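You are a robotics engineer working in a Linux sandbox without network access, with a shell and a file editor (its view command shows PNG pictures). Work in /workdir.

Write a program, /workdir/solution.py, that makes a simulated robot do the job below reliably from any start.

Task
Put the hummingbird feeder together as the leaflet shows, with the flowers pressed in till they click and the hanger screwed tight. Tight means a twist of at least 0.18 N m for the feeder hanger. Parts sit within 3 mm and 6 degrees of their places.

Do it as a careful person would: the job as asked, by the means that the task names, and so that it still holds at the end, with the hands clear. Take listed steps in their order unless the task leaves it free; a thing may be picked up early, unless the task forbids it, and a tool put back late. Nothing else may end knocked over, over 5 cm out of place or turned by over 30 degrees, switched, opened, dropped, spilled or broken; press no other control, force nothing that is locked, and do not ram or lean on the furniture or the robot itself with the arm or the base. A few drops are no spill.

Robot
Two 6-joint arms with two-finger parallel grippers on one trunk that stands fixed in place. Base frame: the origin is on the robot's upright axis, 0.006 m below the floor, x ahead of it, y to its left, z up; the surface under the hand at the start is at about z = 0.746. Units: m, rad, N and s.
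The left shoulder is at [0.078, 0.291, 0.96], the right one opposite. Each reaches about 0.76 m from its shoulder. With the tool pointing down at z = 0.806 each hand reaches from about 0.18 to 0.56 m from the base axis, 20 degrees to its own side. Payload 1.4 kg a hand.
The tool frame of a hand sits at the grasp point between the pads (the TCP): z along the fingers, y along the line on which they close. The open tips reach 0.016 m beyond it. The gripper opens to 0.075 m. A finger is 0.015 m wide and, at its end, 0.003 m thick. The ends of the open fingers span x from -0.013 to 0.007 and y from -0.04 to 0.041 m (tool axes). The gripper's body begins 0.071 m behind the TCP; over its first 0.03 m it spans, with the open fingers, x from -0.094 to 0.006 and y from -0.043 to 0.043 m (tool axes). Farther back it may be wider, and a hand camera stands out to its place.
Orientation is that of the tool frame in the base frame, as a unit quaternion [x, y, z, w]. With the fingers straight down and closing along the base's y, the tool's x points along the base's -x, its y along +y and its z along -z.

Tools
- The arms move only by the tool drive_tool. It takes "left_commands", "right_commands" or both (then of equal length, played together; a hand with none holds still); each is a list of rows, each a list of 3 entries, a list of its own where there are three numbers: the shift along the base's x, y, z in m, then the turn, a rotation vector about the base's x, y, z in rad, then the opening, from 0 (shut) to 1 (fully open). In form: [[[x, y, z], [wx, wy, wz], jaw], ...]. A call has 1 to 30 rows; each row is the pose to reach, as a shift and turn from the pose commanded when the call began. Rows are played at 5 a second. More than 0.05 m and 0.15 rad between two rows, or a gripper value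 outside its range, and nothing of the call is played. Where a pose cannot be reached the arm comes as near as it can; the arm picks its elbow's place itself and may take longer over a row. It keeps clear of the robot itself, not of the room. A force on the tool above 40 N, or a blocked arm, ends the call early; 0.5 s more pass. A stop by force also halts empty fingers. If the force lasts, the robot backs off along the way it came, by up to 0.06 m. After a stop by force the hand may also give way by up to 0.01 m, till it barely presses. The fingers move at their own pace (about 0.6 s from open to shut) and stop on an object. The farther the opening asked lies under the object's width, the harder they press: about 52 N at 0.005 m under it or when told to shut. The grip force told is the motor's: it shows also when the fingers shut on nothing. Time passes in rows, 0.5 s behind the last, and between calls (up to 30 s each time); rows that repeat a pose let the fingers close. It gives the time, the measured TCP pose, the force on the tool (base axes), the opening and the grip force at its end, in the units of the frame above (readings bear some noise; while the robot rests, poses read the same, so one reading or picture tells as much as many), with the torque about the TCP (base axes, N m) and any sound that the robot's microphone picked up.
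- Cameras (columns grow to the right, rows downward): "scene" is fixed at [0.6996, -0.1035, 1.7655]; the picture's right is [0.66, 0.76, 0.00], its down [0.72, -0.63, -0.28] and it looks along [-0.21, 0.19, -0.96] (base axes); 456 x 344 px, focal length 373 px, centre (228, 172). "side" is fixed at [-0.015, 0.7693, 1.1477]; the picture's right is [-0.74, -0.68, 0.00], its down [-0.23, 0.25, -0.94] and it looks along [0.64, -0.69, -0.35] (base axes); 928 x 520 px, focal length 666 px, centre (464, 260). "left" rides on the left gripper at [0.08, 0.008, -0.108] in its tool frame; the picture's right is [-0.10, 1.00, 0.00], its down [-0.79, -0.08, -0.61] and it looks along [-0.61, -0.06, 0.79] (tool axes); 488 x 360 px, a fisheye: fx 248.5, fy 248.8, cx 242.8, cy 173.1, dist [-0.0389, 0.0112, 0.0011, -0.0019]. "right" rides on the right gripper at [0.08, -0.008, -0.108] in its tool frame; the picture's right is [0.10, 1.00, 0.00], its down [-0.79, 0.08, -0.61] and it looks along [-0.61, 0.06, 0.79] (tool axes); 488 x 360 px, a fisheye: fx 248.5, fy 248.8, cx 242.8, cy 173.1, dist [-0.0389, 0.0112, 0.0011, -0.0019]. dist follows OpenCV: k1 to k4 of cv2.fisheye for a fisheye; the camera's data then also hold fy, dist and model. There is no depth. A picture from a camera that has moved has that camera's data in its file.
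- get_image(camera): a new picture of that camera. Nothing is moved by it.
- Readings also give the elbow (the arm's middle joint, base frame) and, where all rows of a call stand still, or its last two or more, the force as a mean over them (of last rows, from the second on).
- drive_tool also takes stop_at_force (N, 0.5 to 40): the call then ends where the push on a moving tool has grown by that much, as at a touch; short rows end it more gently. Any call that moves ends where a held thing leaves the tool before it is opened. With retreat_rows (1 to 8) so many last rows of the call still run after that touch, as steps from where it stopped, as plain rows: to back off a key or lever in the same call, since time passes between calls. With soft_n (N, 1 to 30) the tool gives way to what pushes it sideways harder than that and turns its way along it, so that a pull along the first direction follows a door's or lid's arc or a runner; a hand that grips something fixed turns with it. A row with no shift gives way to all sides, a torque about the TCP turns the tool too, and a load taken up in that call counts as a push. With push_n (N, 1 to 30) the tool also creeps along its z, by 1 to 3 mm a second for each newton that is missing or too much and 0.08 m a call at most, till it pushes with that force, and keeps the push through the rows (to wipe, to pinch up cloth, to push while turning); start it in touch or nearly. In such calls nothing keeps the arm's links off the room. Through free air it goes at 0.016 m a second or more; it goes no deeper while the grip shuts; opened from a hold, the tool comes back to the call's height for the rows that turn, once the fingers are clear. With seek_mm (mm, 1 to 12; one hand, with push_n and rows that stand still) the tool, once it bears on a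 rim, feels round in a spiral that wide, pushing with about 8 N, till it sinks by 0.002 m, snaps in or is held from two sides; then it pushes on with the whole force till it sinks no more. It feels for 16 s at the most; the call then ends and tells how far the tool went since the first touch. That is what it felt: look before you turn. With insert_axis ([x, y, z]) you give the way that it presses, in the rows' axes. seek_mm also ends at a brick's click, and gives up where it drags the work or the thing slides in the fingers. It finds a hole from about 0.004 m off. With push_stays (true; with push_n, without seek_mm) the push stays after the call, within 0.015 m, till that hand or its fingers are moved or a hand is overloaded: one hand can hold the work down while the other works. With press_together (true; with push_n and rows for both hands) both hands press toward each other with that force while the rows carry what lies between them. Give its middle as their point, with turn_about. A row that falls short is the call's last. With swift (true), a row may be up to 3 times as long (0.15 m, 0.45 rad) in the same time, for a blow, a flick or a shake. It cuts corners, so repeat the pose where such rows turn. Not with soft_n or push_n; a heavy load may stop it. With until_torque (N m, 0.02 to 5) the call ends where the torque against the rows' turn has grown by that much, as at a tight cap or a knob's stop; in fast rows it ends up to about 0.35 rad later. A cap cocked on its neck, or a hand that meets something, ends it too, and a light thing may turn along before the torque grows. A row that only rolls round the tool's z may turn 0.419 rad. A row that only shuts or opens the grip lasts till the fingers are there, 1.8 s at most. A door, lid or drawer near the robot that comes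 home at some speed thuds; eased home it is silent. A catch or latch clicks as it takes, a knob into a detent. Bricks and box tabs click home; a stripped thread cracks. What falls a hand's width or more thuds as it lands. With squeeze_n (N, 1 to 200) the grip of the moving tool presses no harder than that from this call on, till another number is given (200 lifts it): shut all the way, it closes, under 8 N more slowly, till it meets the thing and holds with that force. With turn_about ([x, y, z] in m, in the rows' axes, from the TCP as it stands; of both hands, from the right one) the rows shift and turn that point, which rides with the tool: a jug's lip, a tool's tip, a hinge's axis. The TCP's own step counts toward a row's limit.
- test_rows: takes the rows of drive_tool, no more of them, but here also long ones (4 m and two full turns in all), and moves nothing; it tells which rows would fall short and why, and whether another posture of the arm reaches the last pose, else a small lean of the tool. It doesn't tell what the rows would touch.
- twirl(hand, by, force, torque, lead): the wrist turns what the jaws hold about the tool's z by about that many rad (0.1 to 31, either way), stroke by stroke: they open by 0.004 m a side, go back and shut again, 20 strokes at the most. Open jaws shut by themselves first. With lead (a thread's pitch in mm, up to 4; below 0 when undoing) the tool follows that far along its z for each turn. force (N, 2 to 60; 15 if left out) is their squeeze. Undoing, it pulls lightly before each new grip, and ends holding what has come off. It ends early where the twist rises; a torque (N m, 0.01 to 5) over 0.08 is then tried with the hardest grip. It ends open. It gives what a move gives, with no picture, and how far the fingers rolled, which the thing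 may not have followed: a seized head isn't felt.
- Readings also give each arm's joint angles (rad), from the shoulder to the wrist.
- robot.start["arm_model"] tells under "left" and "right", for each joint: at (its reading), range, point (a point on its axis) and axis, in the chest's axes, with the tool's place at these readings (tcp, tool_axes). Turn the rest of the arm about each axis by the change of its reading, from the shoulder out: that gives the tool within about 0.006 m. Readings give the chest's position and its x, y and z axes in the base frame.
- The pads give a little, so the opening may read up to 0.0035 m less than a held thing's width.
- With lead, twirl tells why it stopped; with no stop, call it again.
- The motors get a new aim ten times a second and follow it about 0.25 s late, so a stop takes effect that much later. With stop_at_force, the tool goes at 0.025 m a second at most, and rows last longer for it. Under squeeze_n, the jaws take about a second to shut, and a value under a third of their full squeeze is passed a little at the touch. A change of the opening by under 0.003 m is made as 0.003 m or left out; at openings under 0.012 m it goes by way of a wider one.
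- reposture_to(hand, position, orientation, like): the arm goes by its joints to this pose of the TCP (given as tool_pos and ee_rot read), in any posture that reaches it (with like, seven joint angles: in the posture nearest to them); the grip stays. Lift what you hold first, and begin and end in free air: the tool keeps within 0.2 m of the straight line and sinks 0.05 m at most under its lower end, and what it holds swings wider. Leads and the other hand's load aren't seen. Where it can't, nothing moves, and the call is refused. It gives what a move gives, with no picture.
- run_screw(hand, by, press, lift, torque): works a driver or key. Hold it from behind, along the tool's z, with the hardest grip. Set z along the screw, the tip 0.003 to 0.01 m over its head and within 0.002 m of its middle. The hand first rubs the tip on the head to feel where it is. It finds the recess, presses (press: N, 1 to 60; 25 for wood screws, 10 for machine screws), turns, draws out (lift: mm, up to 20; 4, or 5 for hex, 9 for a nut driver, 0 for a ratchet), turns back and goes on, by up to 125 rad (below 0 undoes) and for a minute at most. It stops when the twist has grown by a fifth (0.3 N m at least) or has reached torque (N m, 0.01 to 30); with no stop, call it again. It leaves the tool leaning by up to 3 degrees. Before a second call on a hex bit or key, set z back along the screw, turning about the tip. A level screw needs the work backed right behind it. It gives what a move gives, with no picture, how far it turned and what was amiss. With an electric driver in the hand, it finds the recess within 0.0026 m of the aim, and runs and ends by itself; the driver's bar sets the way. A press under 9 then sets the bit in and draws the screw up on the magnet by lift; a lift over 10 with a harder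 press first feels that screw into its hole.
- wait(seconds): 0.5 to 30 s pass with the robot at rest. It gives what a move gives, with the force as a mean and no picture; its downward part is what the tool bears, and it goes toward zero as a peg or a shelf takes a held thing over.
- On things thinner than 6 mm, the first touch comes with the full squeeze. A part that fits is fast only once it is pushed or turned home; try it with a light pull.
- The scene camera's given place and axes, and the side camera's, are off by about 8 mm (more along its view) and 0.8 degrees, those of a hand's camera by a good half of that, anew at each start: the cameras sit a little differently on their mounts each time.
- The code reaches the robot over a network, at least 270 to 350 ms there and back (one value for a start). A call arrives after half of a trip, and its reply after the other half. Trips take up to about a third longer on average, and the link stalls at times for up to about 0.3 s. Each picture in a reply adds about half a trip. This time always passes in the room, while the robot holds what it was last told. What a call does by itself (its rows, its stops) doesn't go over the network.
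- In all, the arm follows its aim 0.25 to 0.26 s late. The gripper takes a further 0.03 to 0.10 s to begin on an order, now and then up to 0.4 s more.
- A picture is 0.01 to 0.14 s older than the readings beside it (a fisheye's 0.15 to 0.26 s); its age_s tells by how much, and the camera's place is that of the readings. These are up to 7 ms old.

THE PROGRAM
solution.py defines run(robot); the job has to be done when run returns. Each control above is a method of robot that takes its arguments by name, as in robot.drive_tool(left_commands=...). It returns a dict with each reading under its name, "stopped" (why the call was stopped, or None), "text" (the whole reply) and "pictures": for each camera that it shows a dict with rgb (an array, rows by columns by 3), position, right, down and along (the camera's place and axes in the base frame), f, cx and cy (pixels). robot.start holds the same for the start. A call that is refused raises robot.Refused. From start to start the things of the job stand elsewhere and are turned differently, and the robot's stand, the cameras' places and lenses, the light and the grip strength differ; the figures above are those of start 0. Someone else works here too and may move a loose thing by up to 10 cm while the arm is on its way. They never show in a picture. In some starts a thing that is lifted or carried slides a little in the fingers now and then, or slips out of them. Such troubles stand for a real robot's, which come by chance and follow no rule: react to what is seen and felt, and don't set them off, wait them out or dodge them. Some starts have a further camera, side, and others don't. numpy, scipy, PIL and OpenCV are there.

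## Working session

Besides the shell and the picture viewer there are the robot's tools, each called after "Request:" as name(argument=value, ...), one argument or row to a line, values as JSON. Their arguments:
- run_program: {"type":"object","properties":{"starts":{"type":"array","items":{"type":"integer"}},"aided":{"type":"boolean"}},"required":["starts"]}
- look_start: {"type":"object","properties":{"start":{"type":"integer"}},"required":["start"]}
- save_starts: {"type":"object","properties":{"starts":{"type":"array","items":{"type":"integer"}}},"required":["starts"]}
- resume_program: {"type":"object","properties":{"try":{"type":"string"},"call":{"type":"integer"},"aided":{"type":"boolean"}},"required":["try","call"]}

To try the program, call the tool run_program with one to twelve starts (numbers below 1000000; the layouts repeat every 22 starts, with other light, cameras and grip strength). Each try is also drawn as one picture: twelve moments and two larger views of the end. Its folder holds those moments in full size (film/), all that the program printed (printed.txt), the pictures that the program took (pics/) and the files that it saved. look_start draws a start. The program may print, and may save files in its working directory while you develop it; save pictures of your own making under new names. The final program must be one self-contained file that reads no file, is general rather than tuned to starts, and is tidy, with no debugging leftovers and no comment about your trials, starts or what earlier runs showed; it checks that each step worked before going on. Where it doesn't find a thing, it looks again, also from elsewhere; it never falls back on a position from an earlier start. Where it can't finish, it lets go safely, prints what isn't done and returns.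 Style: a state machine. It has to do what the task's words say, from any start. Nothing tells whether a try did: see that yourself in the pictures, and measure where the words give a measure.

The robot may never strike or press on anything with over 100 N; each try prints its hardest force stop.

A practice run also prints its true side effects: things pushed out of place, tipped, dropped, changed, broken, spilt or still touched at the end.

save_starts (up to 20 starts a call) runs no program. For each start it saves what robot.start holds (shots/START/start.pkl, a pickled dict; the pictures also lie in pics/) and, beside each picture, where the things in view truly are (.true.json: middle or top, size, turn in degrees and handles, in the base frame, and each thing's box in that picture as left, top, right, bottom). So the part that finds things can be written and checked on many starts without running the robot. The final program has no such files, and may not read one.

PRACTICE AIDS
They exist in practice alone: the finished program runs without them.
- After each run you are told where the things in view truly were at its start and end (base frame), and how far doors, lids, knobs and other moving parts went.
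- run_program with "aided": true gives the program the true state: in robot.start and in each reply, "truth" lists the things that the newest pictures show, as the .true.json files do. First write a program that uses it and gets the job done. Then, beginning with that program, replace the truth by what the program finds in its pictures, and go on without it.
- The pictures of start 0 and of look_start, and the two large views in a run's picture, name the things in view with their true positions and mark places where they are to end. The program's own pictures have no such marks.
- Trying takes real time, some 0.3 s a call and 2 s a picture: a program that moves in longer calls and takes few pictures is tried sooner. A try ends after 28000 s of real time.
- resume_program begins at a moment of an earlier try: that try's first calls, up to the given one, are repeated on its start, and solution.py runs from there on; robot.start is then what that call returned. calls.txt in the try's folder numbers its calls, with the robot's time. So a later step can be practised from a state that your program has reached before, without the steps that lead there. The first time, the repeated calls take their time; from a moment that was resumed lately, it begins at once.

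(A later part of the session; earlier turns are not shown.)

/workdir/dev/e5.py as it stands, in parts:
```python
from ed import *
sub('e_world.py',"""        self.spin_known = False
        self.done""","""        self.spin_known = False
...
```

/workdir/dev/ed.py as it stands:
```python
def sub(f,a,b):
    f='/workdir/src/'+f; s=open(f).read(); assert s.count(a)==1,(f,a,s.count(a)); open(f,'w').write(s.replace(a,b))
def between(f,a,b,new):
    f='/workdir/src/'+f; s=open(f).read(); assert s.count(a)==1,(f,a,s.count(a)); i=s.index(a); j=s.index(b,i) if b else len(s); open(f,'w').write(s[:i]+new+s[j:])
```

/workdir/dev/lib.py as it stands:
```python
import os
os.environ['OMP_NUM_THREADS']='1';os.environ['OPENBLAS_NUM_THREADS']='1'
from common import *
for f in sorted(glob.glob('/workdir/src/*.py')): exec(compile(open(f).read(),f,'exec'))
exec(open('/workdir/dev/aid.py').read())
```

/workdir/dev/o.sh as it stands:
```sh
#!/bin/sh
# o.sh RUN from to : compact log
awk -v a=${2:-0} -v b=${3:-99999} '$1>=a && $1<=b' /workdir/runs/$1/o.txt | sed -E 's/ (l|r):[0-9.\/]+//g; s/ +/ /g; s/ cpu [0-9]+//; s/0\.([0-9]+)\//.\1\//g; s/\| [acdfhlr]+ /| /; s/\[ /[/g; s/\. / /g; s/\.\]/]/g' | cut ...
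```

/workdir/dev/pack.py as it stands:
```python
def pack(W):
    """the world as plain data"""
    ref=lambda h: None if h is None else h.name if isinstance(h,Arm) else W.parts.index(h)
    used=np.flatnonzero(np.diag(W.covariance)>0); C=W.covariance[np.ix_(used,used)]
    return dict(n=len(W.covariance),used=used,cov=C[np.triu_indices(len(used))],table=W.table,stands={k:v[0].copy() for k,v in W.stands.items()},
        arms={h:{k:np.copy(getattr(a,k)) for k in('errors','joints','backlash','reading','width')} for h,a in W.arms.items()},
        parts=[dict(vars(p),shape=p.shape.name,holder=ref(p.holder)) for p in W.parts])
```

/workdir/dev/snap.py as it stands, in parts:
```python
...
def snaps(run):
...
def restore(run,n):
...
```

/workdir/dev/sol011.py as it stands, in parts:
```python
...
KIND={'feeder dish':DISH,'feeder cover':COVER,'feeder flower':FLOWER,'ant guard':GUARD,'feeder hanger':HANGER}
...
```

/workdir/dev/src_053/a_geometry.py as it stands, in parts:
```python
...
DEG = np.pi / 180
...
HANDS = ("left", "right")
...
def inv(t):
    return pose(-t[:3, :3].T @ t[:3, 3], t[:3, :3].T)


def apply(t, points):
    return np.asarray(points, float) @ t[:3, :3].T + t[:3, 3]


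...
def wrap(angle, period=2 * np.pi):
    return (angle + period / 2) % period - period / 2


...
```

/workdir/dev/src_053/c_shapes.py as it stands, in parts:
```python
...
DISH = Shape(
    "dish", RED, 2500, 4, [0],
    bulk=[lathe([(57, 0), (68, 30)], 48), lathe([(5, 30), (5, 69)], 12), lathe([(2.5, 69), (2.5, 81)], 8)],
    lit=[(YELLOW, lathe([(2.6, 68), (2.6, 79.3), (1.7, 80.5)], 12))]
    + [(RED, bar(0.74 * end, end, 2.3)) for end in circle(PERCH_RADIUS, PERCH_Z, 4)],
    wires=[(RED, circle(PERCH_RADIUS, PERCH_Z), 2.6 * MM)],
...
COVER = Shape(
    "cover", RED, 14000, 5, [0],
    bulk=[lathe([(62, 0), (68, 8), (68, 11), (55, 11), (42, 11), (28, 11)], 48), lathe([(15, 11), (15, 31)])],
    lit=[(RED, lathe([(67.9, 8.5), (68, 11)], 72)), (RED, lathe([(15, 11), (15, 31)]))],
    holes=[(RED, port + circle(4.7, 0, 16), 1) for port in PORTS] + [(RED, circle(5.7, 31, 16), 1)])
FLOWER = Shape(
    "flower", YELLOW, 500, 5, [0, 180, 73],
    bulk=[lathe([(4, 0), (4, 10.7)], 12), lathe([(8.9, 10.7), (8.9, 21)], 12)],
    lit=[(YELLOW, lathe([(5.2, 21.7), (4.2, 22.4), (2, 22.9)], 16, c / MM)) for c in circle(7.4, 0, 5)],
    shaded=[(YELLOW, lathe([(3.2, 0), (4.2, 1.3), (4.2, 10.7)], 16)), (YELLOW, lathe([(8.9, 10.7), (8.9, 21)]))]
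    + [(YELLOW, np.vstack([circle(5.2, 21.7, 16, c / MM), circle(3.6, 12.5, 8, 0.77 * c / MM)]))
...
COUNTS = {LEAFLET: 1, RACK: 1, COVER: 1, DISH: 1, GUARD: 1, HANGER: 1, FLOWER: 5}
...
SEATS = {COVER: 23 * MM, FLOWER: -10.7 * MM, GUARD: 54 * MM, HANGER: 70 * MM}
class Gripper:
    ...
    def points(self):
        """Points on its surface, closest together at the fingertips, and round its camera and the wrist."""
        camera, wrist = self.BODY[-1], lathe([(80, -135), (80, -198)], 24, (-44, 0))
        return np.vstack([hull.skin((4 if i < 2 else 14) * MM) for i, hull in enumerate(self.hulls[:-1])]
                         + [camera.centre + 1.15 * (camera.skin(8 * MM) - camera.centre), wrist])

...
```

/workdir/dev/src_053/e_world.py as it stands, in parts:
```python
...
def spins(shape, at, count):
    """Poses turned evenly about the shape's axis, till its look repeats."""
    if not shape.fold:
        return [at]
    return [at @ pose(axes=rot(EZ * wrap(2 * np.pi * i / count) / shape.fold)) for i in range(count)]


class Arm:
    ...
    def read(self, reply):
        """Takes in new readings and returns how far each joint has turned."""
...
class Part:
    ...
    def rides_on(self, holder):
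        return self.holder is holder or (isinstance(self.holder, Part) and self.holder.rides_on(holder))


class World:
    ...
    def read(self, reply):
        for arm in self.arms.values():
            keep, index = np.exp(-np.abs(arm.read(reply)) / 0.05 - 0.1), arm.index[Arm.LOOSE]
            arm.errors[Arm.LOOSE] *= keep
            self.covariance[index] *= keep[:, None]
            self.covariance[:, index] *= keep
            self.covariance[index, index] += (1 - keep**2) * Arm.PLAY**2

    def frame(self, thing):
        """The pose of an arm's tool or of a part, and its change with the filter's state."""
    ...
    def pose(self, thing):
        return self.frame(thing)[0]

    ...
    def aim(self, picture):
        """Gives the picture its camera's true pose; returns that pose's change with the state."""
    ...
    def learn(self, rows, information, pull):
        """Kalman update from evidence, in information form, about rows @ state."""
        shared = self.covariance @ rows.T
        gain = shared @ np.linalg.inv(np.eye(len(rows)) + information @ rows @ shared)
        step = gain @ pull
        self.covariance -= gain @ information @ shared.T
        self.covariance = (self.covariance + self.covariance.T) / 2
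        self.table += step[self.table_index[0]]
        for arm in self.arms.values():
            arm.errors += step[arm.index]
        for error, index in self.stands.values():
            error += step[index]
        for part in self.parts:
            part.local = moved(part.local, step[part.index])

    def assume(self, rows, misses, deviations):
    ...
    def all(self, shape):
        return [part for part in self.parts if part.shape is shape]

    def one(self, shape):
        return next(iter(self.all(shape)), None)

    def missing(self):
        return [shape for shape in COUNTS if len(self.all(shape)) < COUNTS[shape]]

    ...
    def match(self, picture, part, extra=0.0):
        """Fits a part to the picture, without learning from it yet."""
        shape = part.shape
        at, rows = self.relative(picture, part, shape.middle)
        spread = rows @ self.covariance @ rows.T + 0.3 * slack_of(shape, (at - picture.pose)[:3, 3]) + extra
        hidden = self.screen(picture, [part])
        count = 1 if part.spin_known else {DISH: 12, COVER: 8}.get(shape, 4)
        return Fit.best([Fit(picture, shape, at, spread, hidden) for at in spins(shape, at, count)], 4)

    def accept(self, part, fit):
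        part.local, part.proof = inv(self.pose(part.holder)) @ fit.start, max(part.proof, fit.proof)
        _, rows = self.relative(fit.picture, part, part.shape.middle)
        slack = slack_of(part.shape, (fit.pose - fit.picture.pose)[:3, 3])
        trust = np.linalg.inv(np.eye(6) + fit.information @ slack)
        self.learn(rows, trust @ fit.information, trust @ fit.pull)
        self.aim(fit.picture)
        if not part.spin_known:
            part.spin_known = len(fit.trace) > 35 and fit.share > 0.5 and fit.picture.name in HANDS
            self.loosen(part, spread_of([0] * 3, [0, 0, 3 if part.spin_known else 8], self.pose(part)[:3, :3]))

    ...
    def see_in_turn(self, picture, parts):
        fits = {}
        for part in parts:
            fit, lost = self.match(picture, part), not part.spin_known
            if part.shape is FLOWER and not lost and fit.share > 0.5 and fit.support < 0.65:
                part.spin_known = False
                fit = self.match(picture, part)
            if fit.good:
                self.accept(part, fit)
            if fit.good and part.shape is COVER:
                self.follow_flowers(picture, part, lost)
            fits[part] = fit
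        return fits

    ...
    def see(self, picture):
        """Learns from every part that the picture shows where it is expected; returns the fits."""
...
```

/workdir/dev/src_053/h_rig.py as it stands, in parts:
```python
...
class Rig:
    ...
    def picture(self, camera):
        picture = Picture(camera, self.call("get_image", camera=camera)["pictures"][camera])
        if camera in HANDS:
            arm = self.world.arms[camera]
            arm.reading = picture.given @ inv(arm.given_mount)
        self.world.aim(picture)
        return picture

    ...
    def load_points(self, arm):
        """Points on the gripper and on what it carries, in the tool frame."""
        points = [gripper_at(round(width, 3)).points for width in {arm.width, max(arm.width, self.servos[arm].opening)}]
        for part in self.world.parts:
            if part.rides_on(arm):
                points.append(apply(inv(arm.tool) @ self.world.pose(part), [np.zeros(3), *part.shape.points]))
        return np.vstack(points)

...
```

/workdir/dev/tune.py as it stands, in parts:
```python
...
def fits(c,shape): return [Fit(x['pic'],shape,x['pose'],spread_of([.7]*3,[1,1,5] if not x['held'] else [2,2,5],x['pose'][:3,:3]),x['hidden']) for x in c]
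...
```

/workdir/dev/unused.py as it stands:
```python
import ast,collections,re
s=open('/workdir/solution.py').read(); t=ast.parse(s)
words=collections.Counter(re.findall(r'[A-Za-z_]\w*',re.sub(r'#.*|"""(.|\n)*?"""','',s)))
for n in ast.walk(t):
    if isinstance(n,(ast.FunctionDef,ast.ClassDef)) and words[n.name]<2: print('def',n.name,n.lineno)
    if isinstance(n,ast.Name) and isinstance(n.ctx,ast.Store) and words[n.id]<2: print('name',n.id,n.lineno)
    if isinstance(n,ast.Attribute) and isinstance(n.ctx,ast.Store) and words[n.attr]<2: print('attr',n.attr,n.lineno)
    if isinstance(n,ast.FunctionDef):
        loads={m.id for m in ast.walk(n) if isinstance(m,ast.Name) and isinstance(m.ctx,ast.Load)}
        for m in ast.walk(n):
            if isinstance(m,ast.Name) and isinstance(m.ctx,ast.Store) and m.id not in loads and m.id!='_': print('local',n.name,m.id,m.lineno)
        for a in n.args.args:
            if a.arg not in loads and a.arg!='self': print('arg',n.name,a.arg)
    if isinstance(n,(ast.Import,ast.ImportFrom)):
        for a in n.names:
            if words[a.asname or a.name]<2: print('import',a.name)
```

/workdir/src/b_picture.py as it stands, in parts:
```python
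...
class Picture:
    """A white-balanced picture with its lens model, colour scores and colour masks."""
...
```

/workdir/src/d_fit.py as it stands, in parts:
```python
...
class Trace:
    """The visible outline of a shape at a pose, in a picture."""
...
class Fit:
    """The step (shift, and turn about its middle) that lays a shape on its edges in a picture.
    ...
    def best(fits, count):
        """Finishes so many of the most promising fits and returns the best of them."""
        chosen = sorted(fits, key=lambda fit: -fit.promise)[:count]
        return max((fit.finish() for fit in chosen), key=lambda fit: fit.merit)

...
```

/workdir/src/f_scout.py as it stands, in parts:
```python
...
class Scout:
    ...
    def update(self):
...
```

View /workdir/dev/a.png

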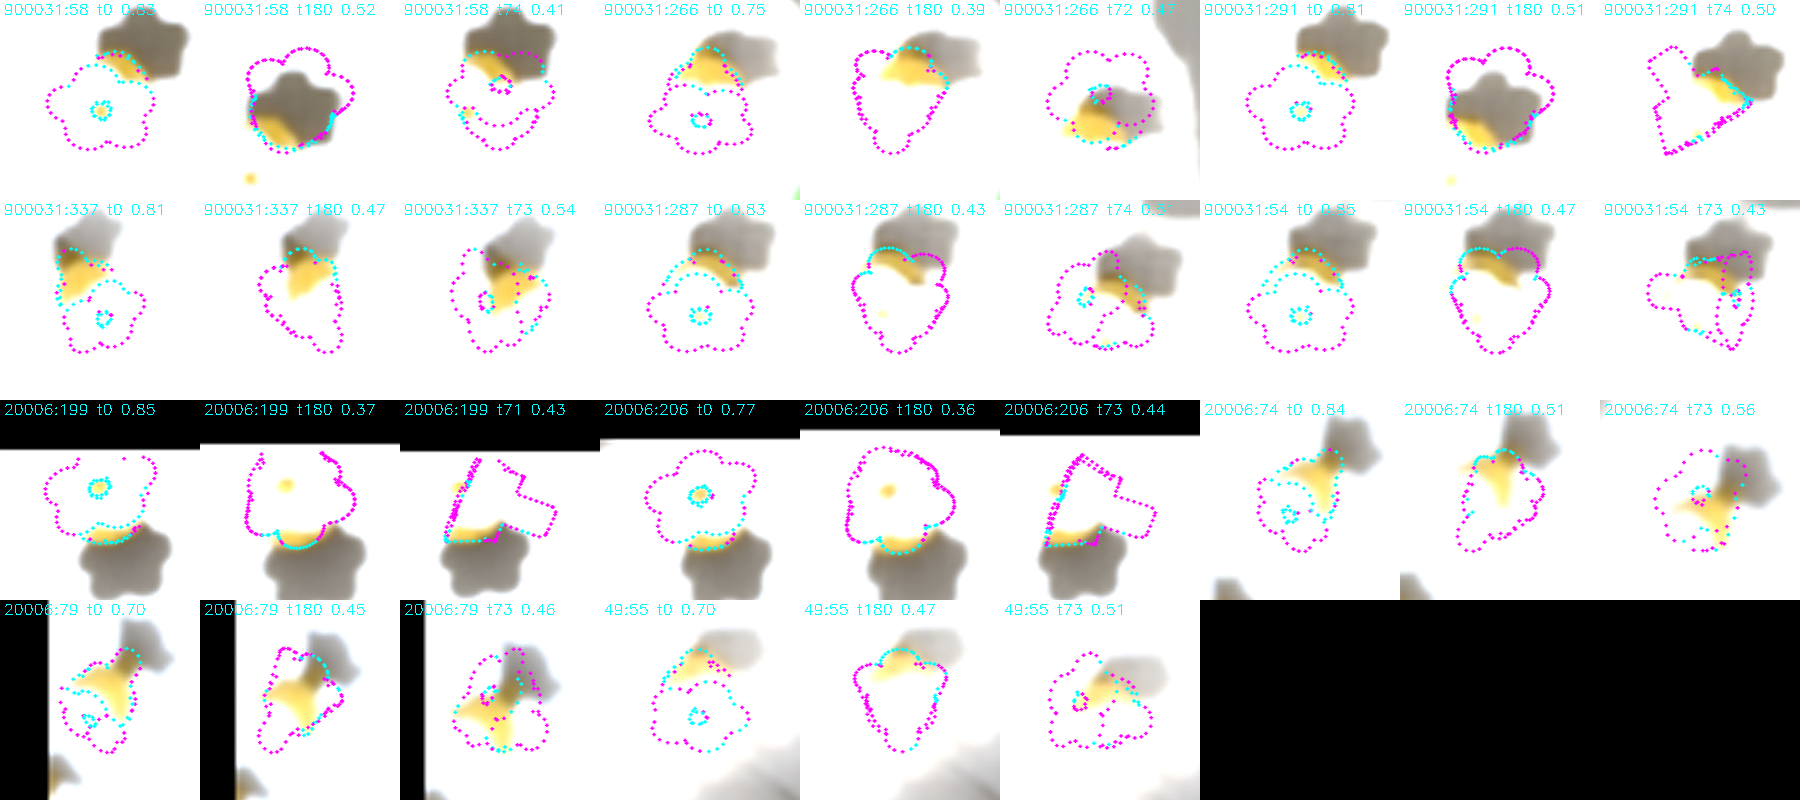

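```bash
cd /workdir/dev && cat > t54.py <<'E'
from snap import *
run=sys.argv[1]; S,L=snaps(run)
for n in sorted(S):
    if not int(sys.argv[2])<=n<=int(sys.argv[3]): continue
    J,P=restore(run,n); W=J.world; out=f'{n} {P.name[0]} '
    for sh,per in ((DISH,90),(COVER,72)):
        p=W.one(sh); t=[t for t in J.truth if KIND[t['name']] is sh]
        if p and t:
            at,ch=W.frame(p); y=np.arctan2(at[1,0],at[0,0])/DEG
            out+=f"{sh.name} {y:.0f} err {wrap((y-t[0]['yaw'])*DEG,per*DEG)/DEG:.0f} sd {np.sqrt(ch[5]@W.covariance@ch[5])/DEG:.1f} known {int(p.spin_known)} true {t[0]['yaw']} {t[0]['centre'][:2]}| "
    print(out)
E
python3 t54.py 053_start7019 113 166; python3 t54.py 053_start7019 196 236;  python3 t54.py 053_start7019 288 311; ./o.sh 053_start7019 207 229; python3 snap.py 053_start7019 126:c 137:c 139:c 145:c 147:c 151:c 218:c 232:c
```

```text
113 l dish -28 err -1 sd 0.3 known 1 true -117.0 [0.332, 0.052]| cover 3 err 0 sd 1.5 known 1 true -69.0 [0.467, 0.239]| 
115 l dish -28 err -1 sd 0.3 known 1 true -117.0 [0.332, 0.052]| cover -28 err 0 sd 1.1 known 1 true -100.0 [0.332, 0.052]| 
117 l dish -28 err -1 sd 0.3 known 1 true -117.0 [0.332, 0.052]| cover -28 err 0 sd 0.4 known 1 true -100.0 [0.332, 0.052]| 
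119 l dish -28 err -1 sd 0.3 known 1 true -117.0 [0.332, 0.052]| cover -28 err 0 sd 0.3 known 1 true -100.0 [0.332, 0.052]| 
126 l dish -28 err -1 sd 3.0 known 1 true -117.0 [0.332, 0.052]| cover -28 err 0 sd 10.4 known 0 true -100.0 [0.332, 0.051]| 
127 s dish -27 err 0 sd 0.3 known 1 true -117.0 [0.332, 0.052]| cover -28 err 0 sd 3.0 known 1 true -100.0 [0.332, 0.051]| 
130 r dish -27 err 0 sd 0.3 known 1 true -117.0 [0.332, 0.052]| cover -28 err -0 sd 0.9 known 1 true -100.0 [0.332, 0.051]| 
134 r dish -27 err 0 sd 2.0 known 0 true -117.0 [0.332, 0.052]| cover -28 err -0 sd 3.0 known 0 true -100.0 [0.332, 0.051]| 
135 s dish -27 err 0 sd 2.0 known 0 true -117.0 [0.332, 0.052]| cover -28 err -0 sd 3.0 known 0 true -100.0 [0.332, 0.051]| 
137 r dish -35 err -8 sd 2.2 known 0 true -117.0 [0.332, 0.052]| cover -28 err 0 sd 8.0 known 0 true -100.0 [0.332, 0.051]| 
139 r dish -72 err 45 sd 5.6 known 0 true -117.0 [0.332, 0.052]| cover -100 err 0 sd 3.1 known 1 true -100.0 [0.332, 0.051]| 
141 r dish -77 err 40 sd 5.1 known 0 true -117.0 [0.332, 0.052]| cover -102 err -2 sd 4.9 known 1 true -100.0 [0.332, 0.051]| 
145 r dish -74 err 43 sd 5.3 known 0 true -117.0 [0.332, 0.052]| cover -98 err 2 sd 5.2 known 1 true -100.0 [0.332, 0.051]| 
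147 r dish -74 err 43 sd 2.5 known 0 true -117.0 [0.332, 0.052]| cover -99 err 1 sd 0.7 known 1 true -100.0 [0.332, 0.051]| 
149 r dish -117 err 0 sd 3.0 known 1 true -117.0 [0.332, 0.052]| cover -137 err 35 sd 3.1 known 1 true -100.0 [0.332, 0.051]| 
151 r dish -117 err 0 sd 0.3 known 1 true -117.0 [0.332, 0.052]| cover -137 err 35 sd 0.7 known 1 true -100.0 [0.332, 0.051]| 
153 r dish -117 err 0 sd 0.3 known 1 true -117.0 [0.332, 0.052]| cover -137 err 35 sd 0.7 known 1 true -100.0 [0.332, 0.051]| 
164 r dish -117 err 0 sd 3.0 known 1 true -117.0 [0.332, 0.052]| cover -137 err 35 sd 4.3 known 1 true -100.0 [0.332, 0.051]| 
166 r dish -117 err 0 sd 0.3 known 1 true -117.0 [0.332, 0.052]| cover -142 err 30 sd 0.7 known 1 true -100.0 [0.332, 0.051]| 
198 r dish -117 err 0 sd 0.3 known 1 true -117.0 [0.332, 0.052]| cover -143 err 29 sd 0.9 known 1 true -100.0 [0.331, 0.052]| 
210 s dish -117 err 0 sd 3.6 known 0 true -117.0 [0.331, 0.052]| cover -143 err 29 sd 5.1 known 0 true -100.0 [0.331, 0.052]| 
212 r dish -117 err 0 sd 8.0 known 0 true -117.0 [0.331, 0.052]| cover -143 err 29 sd 8.8 known 0 true -100.0 [0.331, 0.052]| 
218 r dish -82 err 35 sd 8.0 known 0 true -117.0 [0.331, 0.052]| cover -109 err -9 sd 8.8 known 0 true -100.0 [0.331, 0.052]| 
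219 s dish -91 err 26 sd 3.3 known 0 true -117.0 [0.331, 0.052]| cover -100 err 0 sd 3.1 known 1 true -100.0 [0.331, 0.052]| 
222 l dish -114 err 3 sd 4.7 known 0 true -117.0 [0.331, 0.052]| cover -127 err -27 sd 4.2 known 1 true -100.0 [0.331, 0.052]| 
224 l dish -117 err -0 sd 8.0 known 0 true -117.0 [0.331, 0.052]| cover -127 err -27 sd 8.4 known 1 true -100.0 [0.331, 0.052]| 
226 l dish -117 err 0 sd 8.0 known 0 true -117.0 [0.331, 0.052]| cover -126 err -26 sd 8.4 known 1 true -100.0 [0.331, 0.052]| 
230 l dish -132 err -15 sd 8.0 known 0 true -117.0 [0.331, 0.052]| cover -142 err 30 sd 8.4 known 1 true -100.0 [0.331, 0.052]| 
232 l dish -117 err 0 sd 8.0 known 0 true -117.0 [0.331, 0.052]| cover -126 err -26 sd 8.4 known 1 true -100.0 [0.331, 0.052]| 
234 l dish -117 err 0 sd 3.0 known 1 true -117.0 [0.331, 0.052]| cover -127 err -27 sd 4.0 known 1 true -100.0 [0.331, 0.052]| 
236 l dish -117 err 0 sd 0.3 known 1 true -117.0 [0.331, 0.052]| cover -126 err -26 sd 2.6 known 1 true -100.0 [0.331, 0.052]| 
290 s dish -117 err 0 sd 3.6 known 0 true -117.0 [0.332, 0.051]| cover -126 err -26 sd 7.7 known 0 true -100.0 [0.333, 0.051]| 
292 l dish -117 err -0 sd 8.0 known 0 true -117.0 [0.332, 0.051]| cover -127 err -27 sd 10.5 known 0 true -100.0 [0.333, 0.051]| 
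298 l dish -123 err -6 sd 5.2 known 0 true -117.0 [0.332, 0.051]| cover -173 err -1 sd 8.0 known 0 true -100.0 [0.333, 0.051]| 
299 s dish -111 err 6 sd 5.6 known 0 true -117.0 [0.332, 0.051]| cover -172 err -0 sd 8.0 known 0 true -100.0 [0.333, 0.051]| 
301 l dish -114 err 3 sd 5.7 known 0 true -117.0 [0.332, 0.051]| cover -172 err -0 sd 8.0 known 0 true -100.0 [0.333, 0.051]| 
303 l dish -112 err 5 sd 5.6 known 0 true -117.0 [0.332, 0.051]| cover -172 err -0 sd 8.0 known 0 true -100.0 [0.333, 0.051]| 
305 l dish -109 err 8 sd 5.6 known 0 true -117.0 [0.332, 0.051]| cover -172 err -0 sd 8.0 known 0 true -100.0 [0.333, 0.051]| 
309 l dish -110 err 7 sd 5.6 known 0 true -117.0 [0.332, 0.051]| cover -173 err -1 sd 8.0 known 0 true -100.0 [0.333, 0.051]| 
311 l dish -113 err 4 sd 5.6 known 0 true -117.0 [0.332, 0.051]| cover -172 err -0 sd 8.0 known 0 true -100.0 [0.333, 0.051]| 
207 !! SETBACK insert the flower does not go in
207 == RECOVER flower t 452
208 push 0 dev [0.7 -0.4 -0.4] F [0 0 -0] M -0.01
210 scout scene l78 r82 d95 a94 | miss [291 22 812] t0 e[-2 -1 -2] T4
210 == SET_DOWN flower t 455
212 scout right l69 r68 d86 F75 h76 f53 | miss [281 -117 778] t3 e[-3 -0 -2] T1
213 push 0 dev [1.0 0.6 0.1] F [0 0 1] M -0.01
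214 push 0 dev [1.1 1.5 0.1] F [-0 -1 -1] M 0.02
215 push 0 dev [0.5 0.7 -0.2] F [-1 -0 0] M 0.01
218 scout right l71 r69 d81 c72 F84 h70 f49 | miss [281 -117 748] t0 e[-3 -0 -3] T0
218 == CHOOSE flower t 470
219 scout scene l77 r82 d97 c64 a94 | miss [281 -117 748] t0 e[-3 -0 -3] T0
219 == APPROACH flower t 470
222 scout left d99 r81 F88 a77 h74 f65 | miss [281 -117 748] t0 e[-3 -0 -3] T0
222 pick flower l [281 -117 758] y-60 p20 t-0 r0 g20 c0.1
222 == GRASP flower t 491
224 look d90 r78 F85 h76 f70 | [281 -117 748] t0 e[-3 -0 -3] T0
226 look d91 r78 F87 h74 f68 | [281 -117 748] t0 e[-3 -0 -3] T0
228 shut [22.1] 58.6
```

View /workdir/dev/a.png

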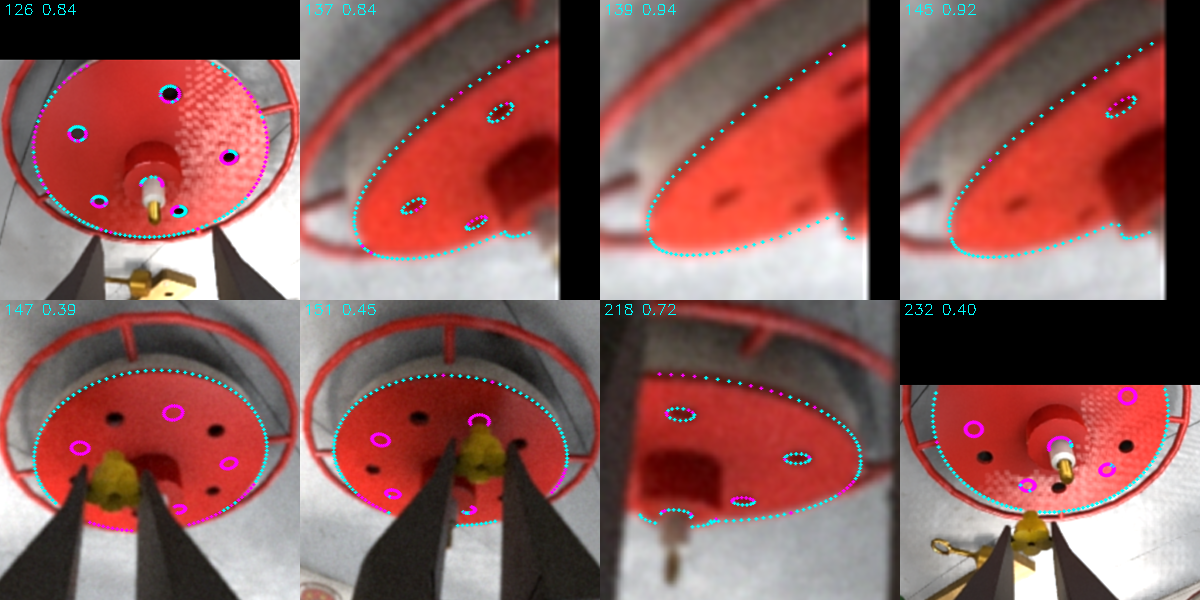

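```bash
cd /workdir/dev && python3 - <<'E'
from ed import *
sub('e_world.py',"""        return Fit.best([Fit(picture, shape, at, spread, hidden) for at in spins(shape, at, count)], 4)
""","""        if count > 1 and self.riders(part) and Trace(picture, shape, at, hidden).share <= 0.5:
            count = 1                # a mere glimpse must not turn it, and with it all that it carries
        return Fit.best([Fit(picture, shape, at, spread, hidden) for at in spins(shape, at, count)], 4)
""")
sub('e_world.py',"""            part.spin_known = len(fit.trace) > 35 and fit.share > 0.5 and fit.picture.name in HANDS
""","""            steady = not isinstance(part.holder, Part) or part.holder.spin_known
            part.spin_known = steady and len(fit.trace) > 35 and fit.share > 0.5 and fit.picture.name in HANDS
""")
sub('e_world.py',"if part.shape is FLOWER and not lost and","if part.shape in (FLOWER, COVER) and not lost and")
sub('e_world.py',"""    def missing(self):
""","""    def riders(self, holder):
        return [part for shape in COUNTS for part in self.all(shape) if part.rides_on(holder)]

    def missing(self):
""")
E
grep -n "rides_on" ../src/*.py
```

```text
../src/e_world.py:159:    def rides_on(self, holder):
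../src/e_world.py:160:        return self.holder is holder or (isinstance(self.holder, Part) and self.holder.rides_on(holder))
../src/e_world.py:265:        return [part for shape in COUNTS for part in self.all(shape) if part.rides_on(holder)]
../src/e_world.py:277:            part.spin_known &= not (part is holder or part.rides_on(holder))
../src/e_world.py:285:        self.parts = [part for part in self.parts if part is not lost and not part.rides_on(lost)]
../src/f_relief.py:20:            if part not in without and not any(map(part.rides_on, [*without, *world.arms.values()])):
../src/f_scout.py:166:            riders = [rider for kind in SEATS for rider in world.all(kind) if rider.rides_on(part)]
../src/f_scout.py:176:            doubted += [part for part in world.parts if any(part.rides_on(other) for other in doubted)]
../src/h_rig.py:185:            if part.rides_on(arm):
```

```bash
cd /workdir/dev && python3 - <<'E'
from ed import *
sub('f_scout.py',"""            riders = [rider for kind in SEATS for rider in world.all(kind) if rider.rides_on(part)]
            self.fits.update(world.see_in_turn(self.picture, riders))
""","""            self.fits.update(world.see_in_turn(self.picture, world.riders(part)))
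""")
sub('f_scout.py',"doubted += [part for part in world.parts if any(part.rides_on(other) for other in doubted)]","doubted += [rider for part in doubted for rider in world.riders(part)]")
sub('e_world.py',"""        for part in self.parts:
            part.spin_known &= not (part is holder or part.rides_on(holder))
""","""        for part in [holder] + self.riders(holder):
            part.spin_known = False
""")
sub('e_world.py',"""    def riders(self, holder):
""","""    def riders(self, holder):
        \"\"\"All that an arm or a part carries, large things first.\"\"\"
""")
sub('h_rig.py',"""        for part in self.world.parts:
            if part.rides_on(arm):
                points.append(apply(inv(arm.tool) @ self.world.pose(part), [np.zeros(3), *part.shape.points]))
""","""        for part in self.world.riders(arm):
            points.append(apply(inv(arm.tool) @ self.world.pose(part), [np.zeros(3), *part.shape.points]))
""")
E
cat > t55.py <<'E'
# follow the feeder's spin through logged pictures with the current src, from a snapshot on
from snap import *
run=sys.argv[1]; S,L=snaps(run); a,b=int(sys.argv[2]),int(sys.argv[3]); J,P=restore(run,a); W=J.world
for n in range(a,b+1):
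    if n not in S:
        if isinstance(L[n][2],dict) and 'left_tool_pos' in L[n][2]: W.read(L[n][2])
        continue
    c=L[n][1]['camera']; P=Picture(c,L[n][2]['pictures'][c]); 
    if c in HANDS: W.arms[c].reading=P.given@inv(W.arms[c].given_mount)
    W.aim(P); fits=W.see(P); out=f'{n} {c[0]} '
    for sh,per in ((DISH,90),(COVER,72)):
        p=W.one(sh); t=[t for t in L[n][2]['truth'] if KIND.get(t['name']) is sh]
        if t: at=W.pose(p); y=np.arctan2(at[1,0],at[0,0])/DEG; out+=f"{sh.name} {y:.0f} err {wrap((y-t[0]['yaw'])*DEG,per*DEG)/DEG:.0f} k{int(p.spin_known)} s{fits[p].support:.2f}/{fits[p].share:.2f} | "
    print(out)
E
python3 t55.py 053_start7019 134 153; python3 t55.py 053_start7019 147 151; python3 t55.py 053_start7019 210 236; grep -h -B1 -A1 snap ../runs/053_*/o.txt | grep snap | grep -v "push 0" | awk '{print $3}' | sort | uniq -c; python3 tw.py 2>&1 | tail -3
```

```text
134 r dish -27 err 0 k0 s0.00/0.00 | cover -28 err -0 k0 s0.00/0.00 | 
135 s dish -35 err -8 k0 s0.96/0.98 | cover -28 err 0 k0 s0.94/0.97 | 
137 r dish -39 err -12 k0 s0.74/0.48 | cover -28 err 0 k0 s0.84/0.55 | 
139 r dish -47 err -20 k0 s0.80/0.40 | cover -30 err -2 k0 s0.95/0.47 | 
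141 r dish -55 err -28 k0 s0.80/0.39 | cover -43 err -15 k0 s0.94/0.41 | 
145 r dish -58 err -31 k0 s0.83/0.43 | cover -48 err -20 k0 s0.93/0.47 | 
147 r dish -26 err 1 k1 s0.78/0.75 | cover -28 err 0 k1 s0.80/0.77 | 
149 r dish -27 err 0 k1 s0.78/0.76 | cover -28 err 0 k1 s0.70/0.72 | 
151 r dish -27 err 0 k1 s0.77/0.75 | cover -28 err 0 k1 s0.82/0.61 | 
153 r dish -27 err 0 k1 s0.77/0.75 | cover -28 err 0 k1 s0.83/0.61 | 
147 r dish -107 err 10 k1 s0.78/0.75 | cover -100 err 0 k1 s0.79/0.71 | 
149 r dish -107 err 10 k1 s0.63/0.77 | cover -100 err 0 k1 s0.75/0.67 | 
151 r dish -107 err 10 k1 s0.59/0.74 | cover -100 err 0 k1 s0.82/0.61 | 
210 s dish -117 err 0 k0 s0.94/0.49 | cover -143 err 29 k0 s0.97/0.15 | 
212 r dish -119 err -2 k0 s0.70/0.43 | cover -146 err 26 k0 s0.88/0.15 | 
218 r dish -111 err 6 k0 s0.79/0.33 | cover -172 err -0 k0 s0.72/0.57 | 
219 s dish -118 err -1 k0 s0.97/0.97 | cover -172 err -0 k0 s0.95/0.97 | 
222 l dish -117 err 0 k0 s0.98/0.17 | cover -172 err -0 k0 s0.99/0.07 | 
224 l dish -117 err 0 k0 s0.90/0.19 | cover -172 err 0 k0 s0.95/0.07 | 
226 l dish -116 err 1 k0 s0.67/0.28 | cover -172 err 0 k0 s0.84/0.07 | 
230 l dish -117 err 0 k0 s0.91/0.19 | cover -172 err 0 k0 s0.96/0.07 | 
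232 l dish -116 err 1 k1 s0.85/0.59 | cover -173 err -1 k1 s0.83/0.62 | 
234 l dish -117 err 0 k1 s0.80/0.56 | cover -172 err -0 k1 s0.91/0.64 | 
236 l dish -117 err 0 k1 s0.79/0.56 | cover -172 err -0 k1 s0.90/0.66 | 
     12 11
     18 7
```

```bash
cd /workdir/dev && python3 - <<'E'
from ed import *
between('e_world.py',"        count = 1 if part.spin_known else","    def accept",'''        fits = [Fit(picture, shape, at, spread, hidden)]
        if self.may_spin(part, fits[0]):
            others = spins(shape, at, {DISH: 12, COVER: 8}.get(shape, 4))[1:]
            fits += [Fit(picture, shape, spun, spread, hidden) for spun in others]
        return Fit.best(fits, 4)

    def may_spin(self, part, fit):
        """Whether the part's turn is an open question; a mere glimpse must not turn all that it carries."""
        return not part.spin_known and (fit.share > 0.5 or not self.riders(part))

''')
sub('e_world.py',"""        if not part.spin_known:
            steady""","""        if self.may_spin(part, fit):
            steady""")
E
python3 t55.py 053_start7019 134 153; python3 t55.py 053_start7019 210 236; ./mk.sh; awk 'length>120' ../solution.py; python3 unused.py; ./mk.sh trace.py
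```

```text
134 r dish -27 err 0 k0 s0.00/0.00 | cover -28 err -0 k0 s0.00/0.00 | 
135 s dish -35 err -8 k0 s0.96/0.98 | cover -28 err 0 k0 s0.94/0.97 | 
137 r dish -35 err -8 k0 s0.74/0.48 | cover -28 err -0 k0 s0.84/0.56 | 
139 r dish -35 err -8 k0 s0.77/0.40 | cover -30 err -2 k0 s0.95/0.47 | 
141 r dish -35 err -8 k0 s0.77/0.37 | cover -21 err 7 k0 s0.93/0.41 | 
145 r dish -35 err -8 k0 s0.78/0.42 | cover -27 err 1 k0 s0.92/0.56 | 
147 r dish -26 err 1 k1 s0.78/0.76 | cover -28 err 0 k1 s0.80/0.77 | 
149 r dish -27 err 0 k1 s0.78/0.77 | cover -28 err 0 k1 s0.71/0.72 | 
151 r dish -27 err 0 k1 s0.77/0.75 | cover -28 err 0 k1 s0.82/0.61 | 
153 r dish -27 err 0 k1 s0.77/0.75 | cover -28 err 0 k1 s0.84/0.61 | 
210 s dish -117 err 0 k0 s0.94/0.49 | cover -143 err 29 k0 s0.98/0.15 | 
212 r dish -117 err -0 k0 s0.66/0.43 | cover -144 err 28 k0 s0.87/0.15 | 
218 r dish -117 err -0 k0 s0.75/0.34 | cover -172 err 0 k0 s0.72/0.57 | 
219 s dish -122 err -5 k0 s0.96/0.97 | cover -172 err 0 k0 s0.95/0.98 | 
222 l dish -117 err 0 k0 s0.98/0.18 | cover -172 err -0 k0 s0.99/0.07 | 
224 l dish -117 err 0 k0 s0.89/0.19 | cover -172 err -0 k0 s0.96/0.07 | 
226 l dish -117 err 0 k0 s0.68/0.28 | cover -172 err -0 k0 s0.87/0.06 | 
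230 l dish -117 err 0 k0 s0.91/0.19 | cover -172 err -0 k0 s0.96/0.09 | 
232 l dish -116 err 1 k1 s0.85/0.58 | cover -173 err -1 k1 s0.83/0.62 | 
234 l dish -117 err 0 k1 s0.80/0.56 | cover -172 err -0 k1 s0.91/0.64 | 
236 l dish -117 err 0 k1 s0.80/0.56 | cover -172 err -0 k1 s0.90/0.66 | 
arg outline focal
def __len__ 590
local learn error 924
local learn error 925
```

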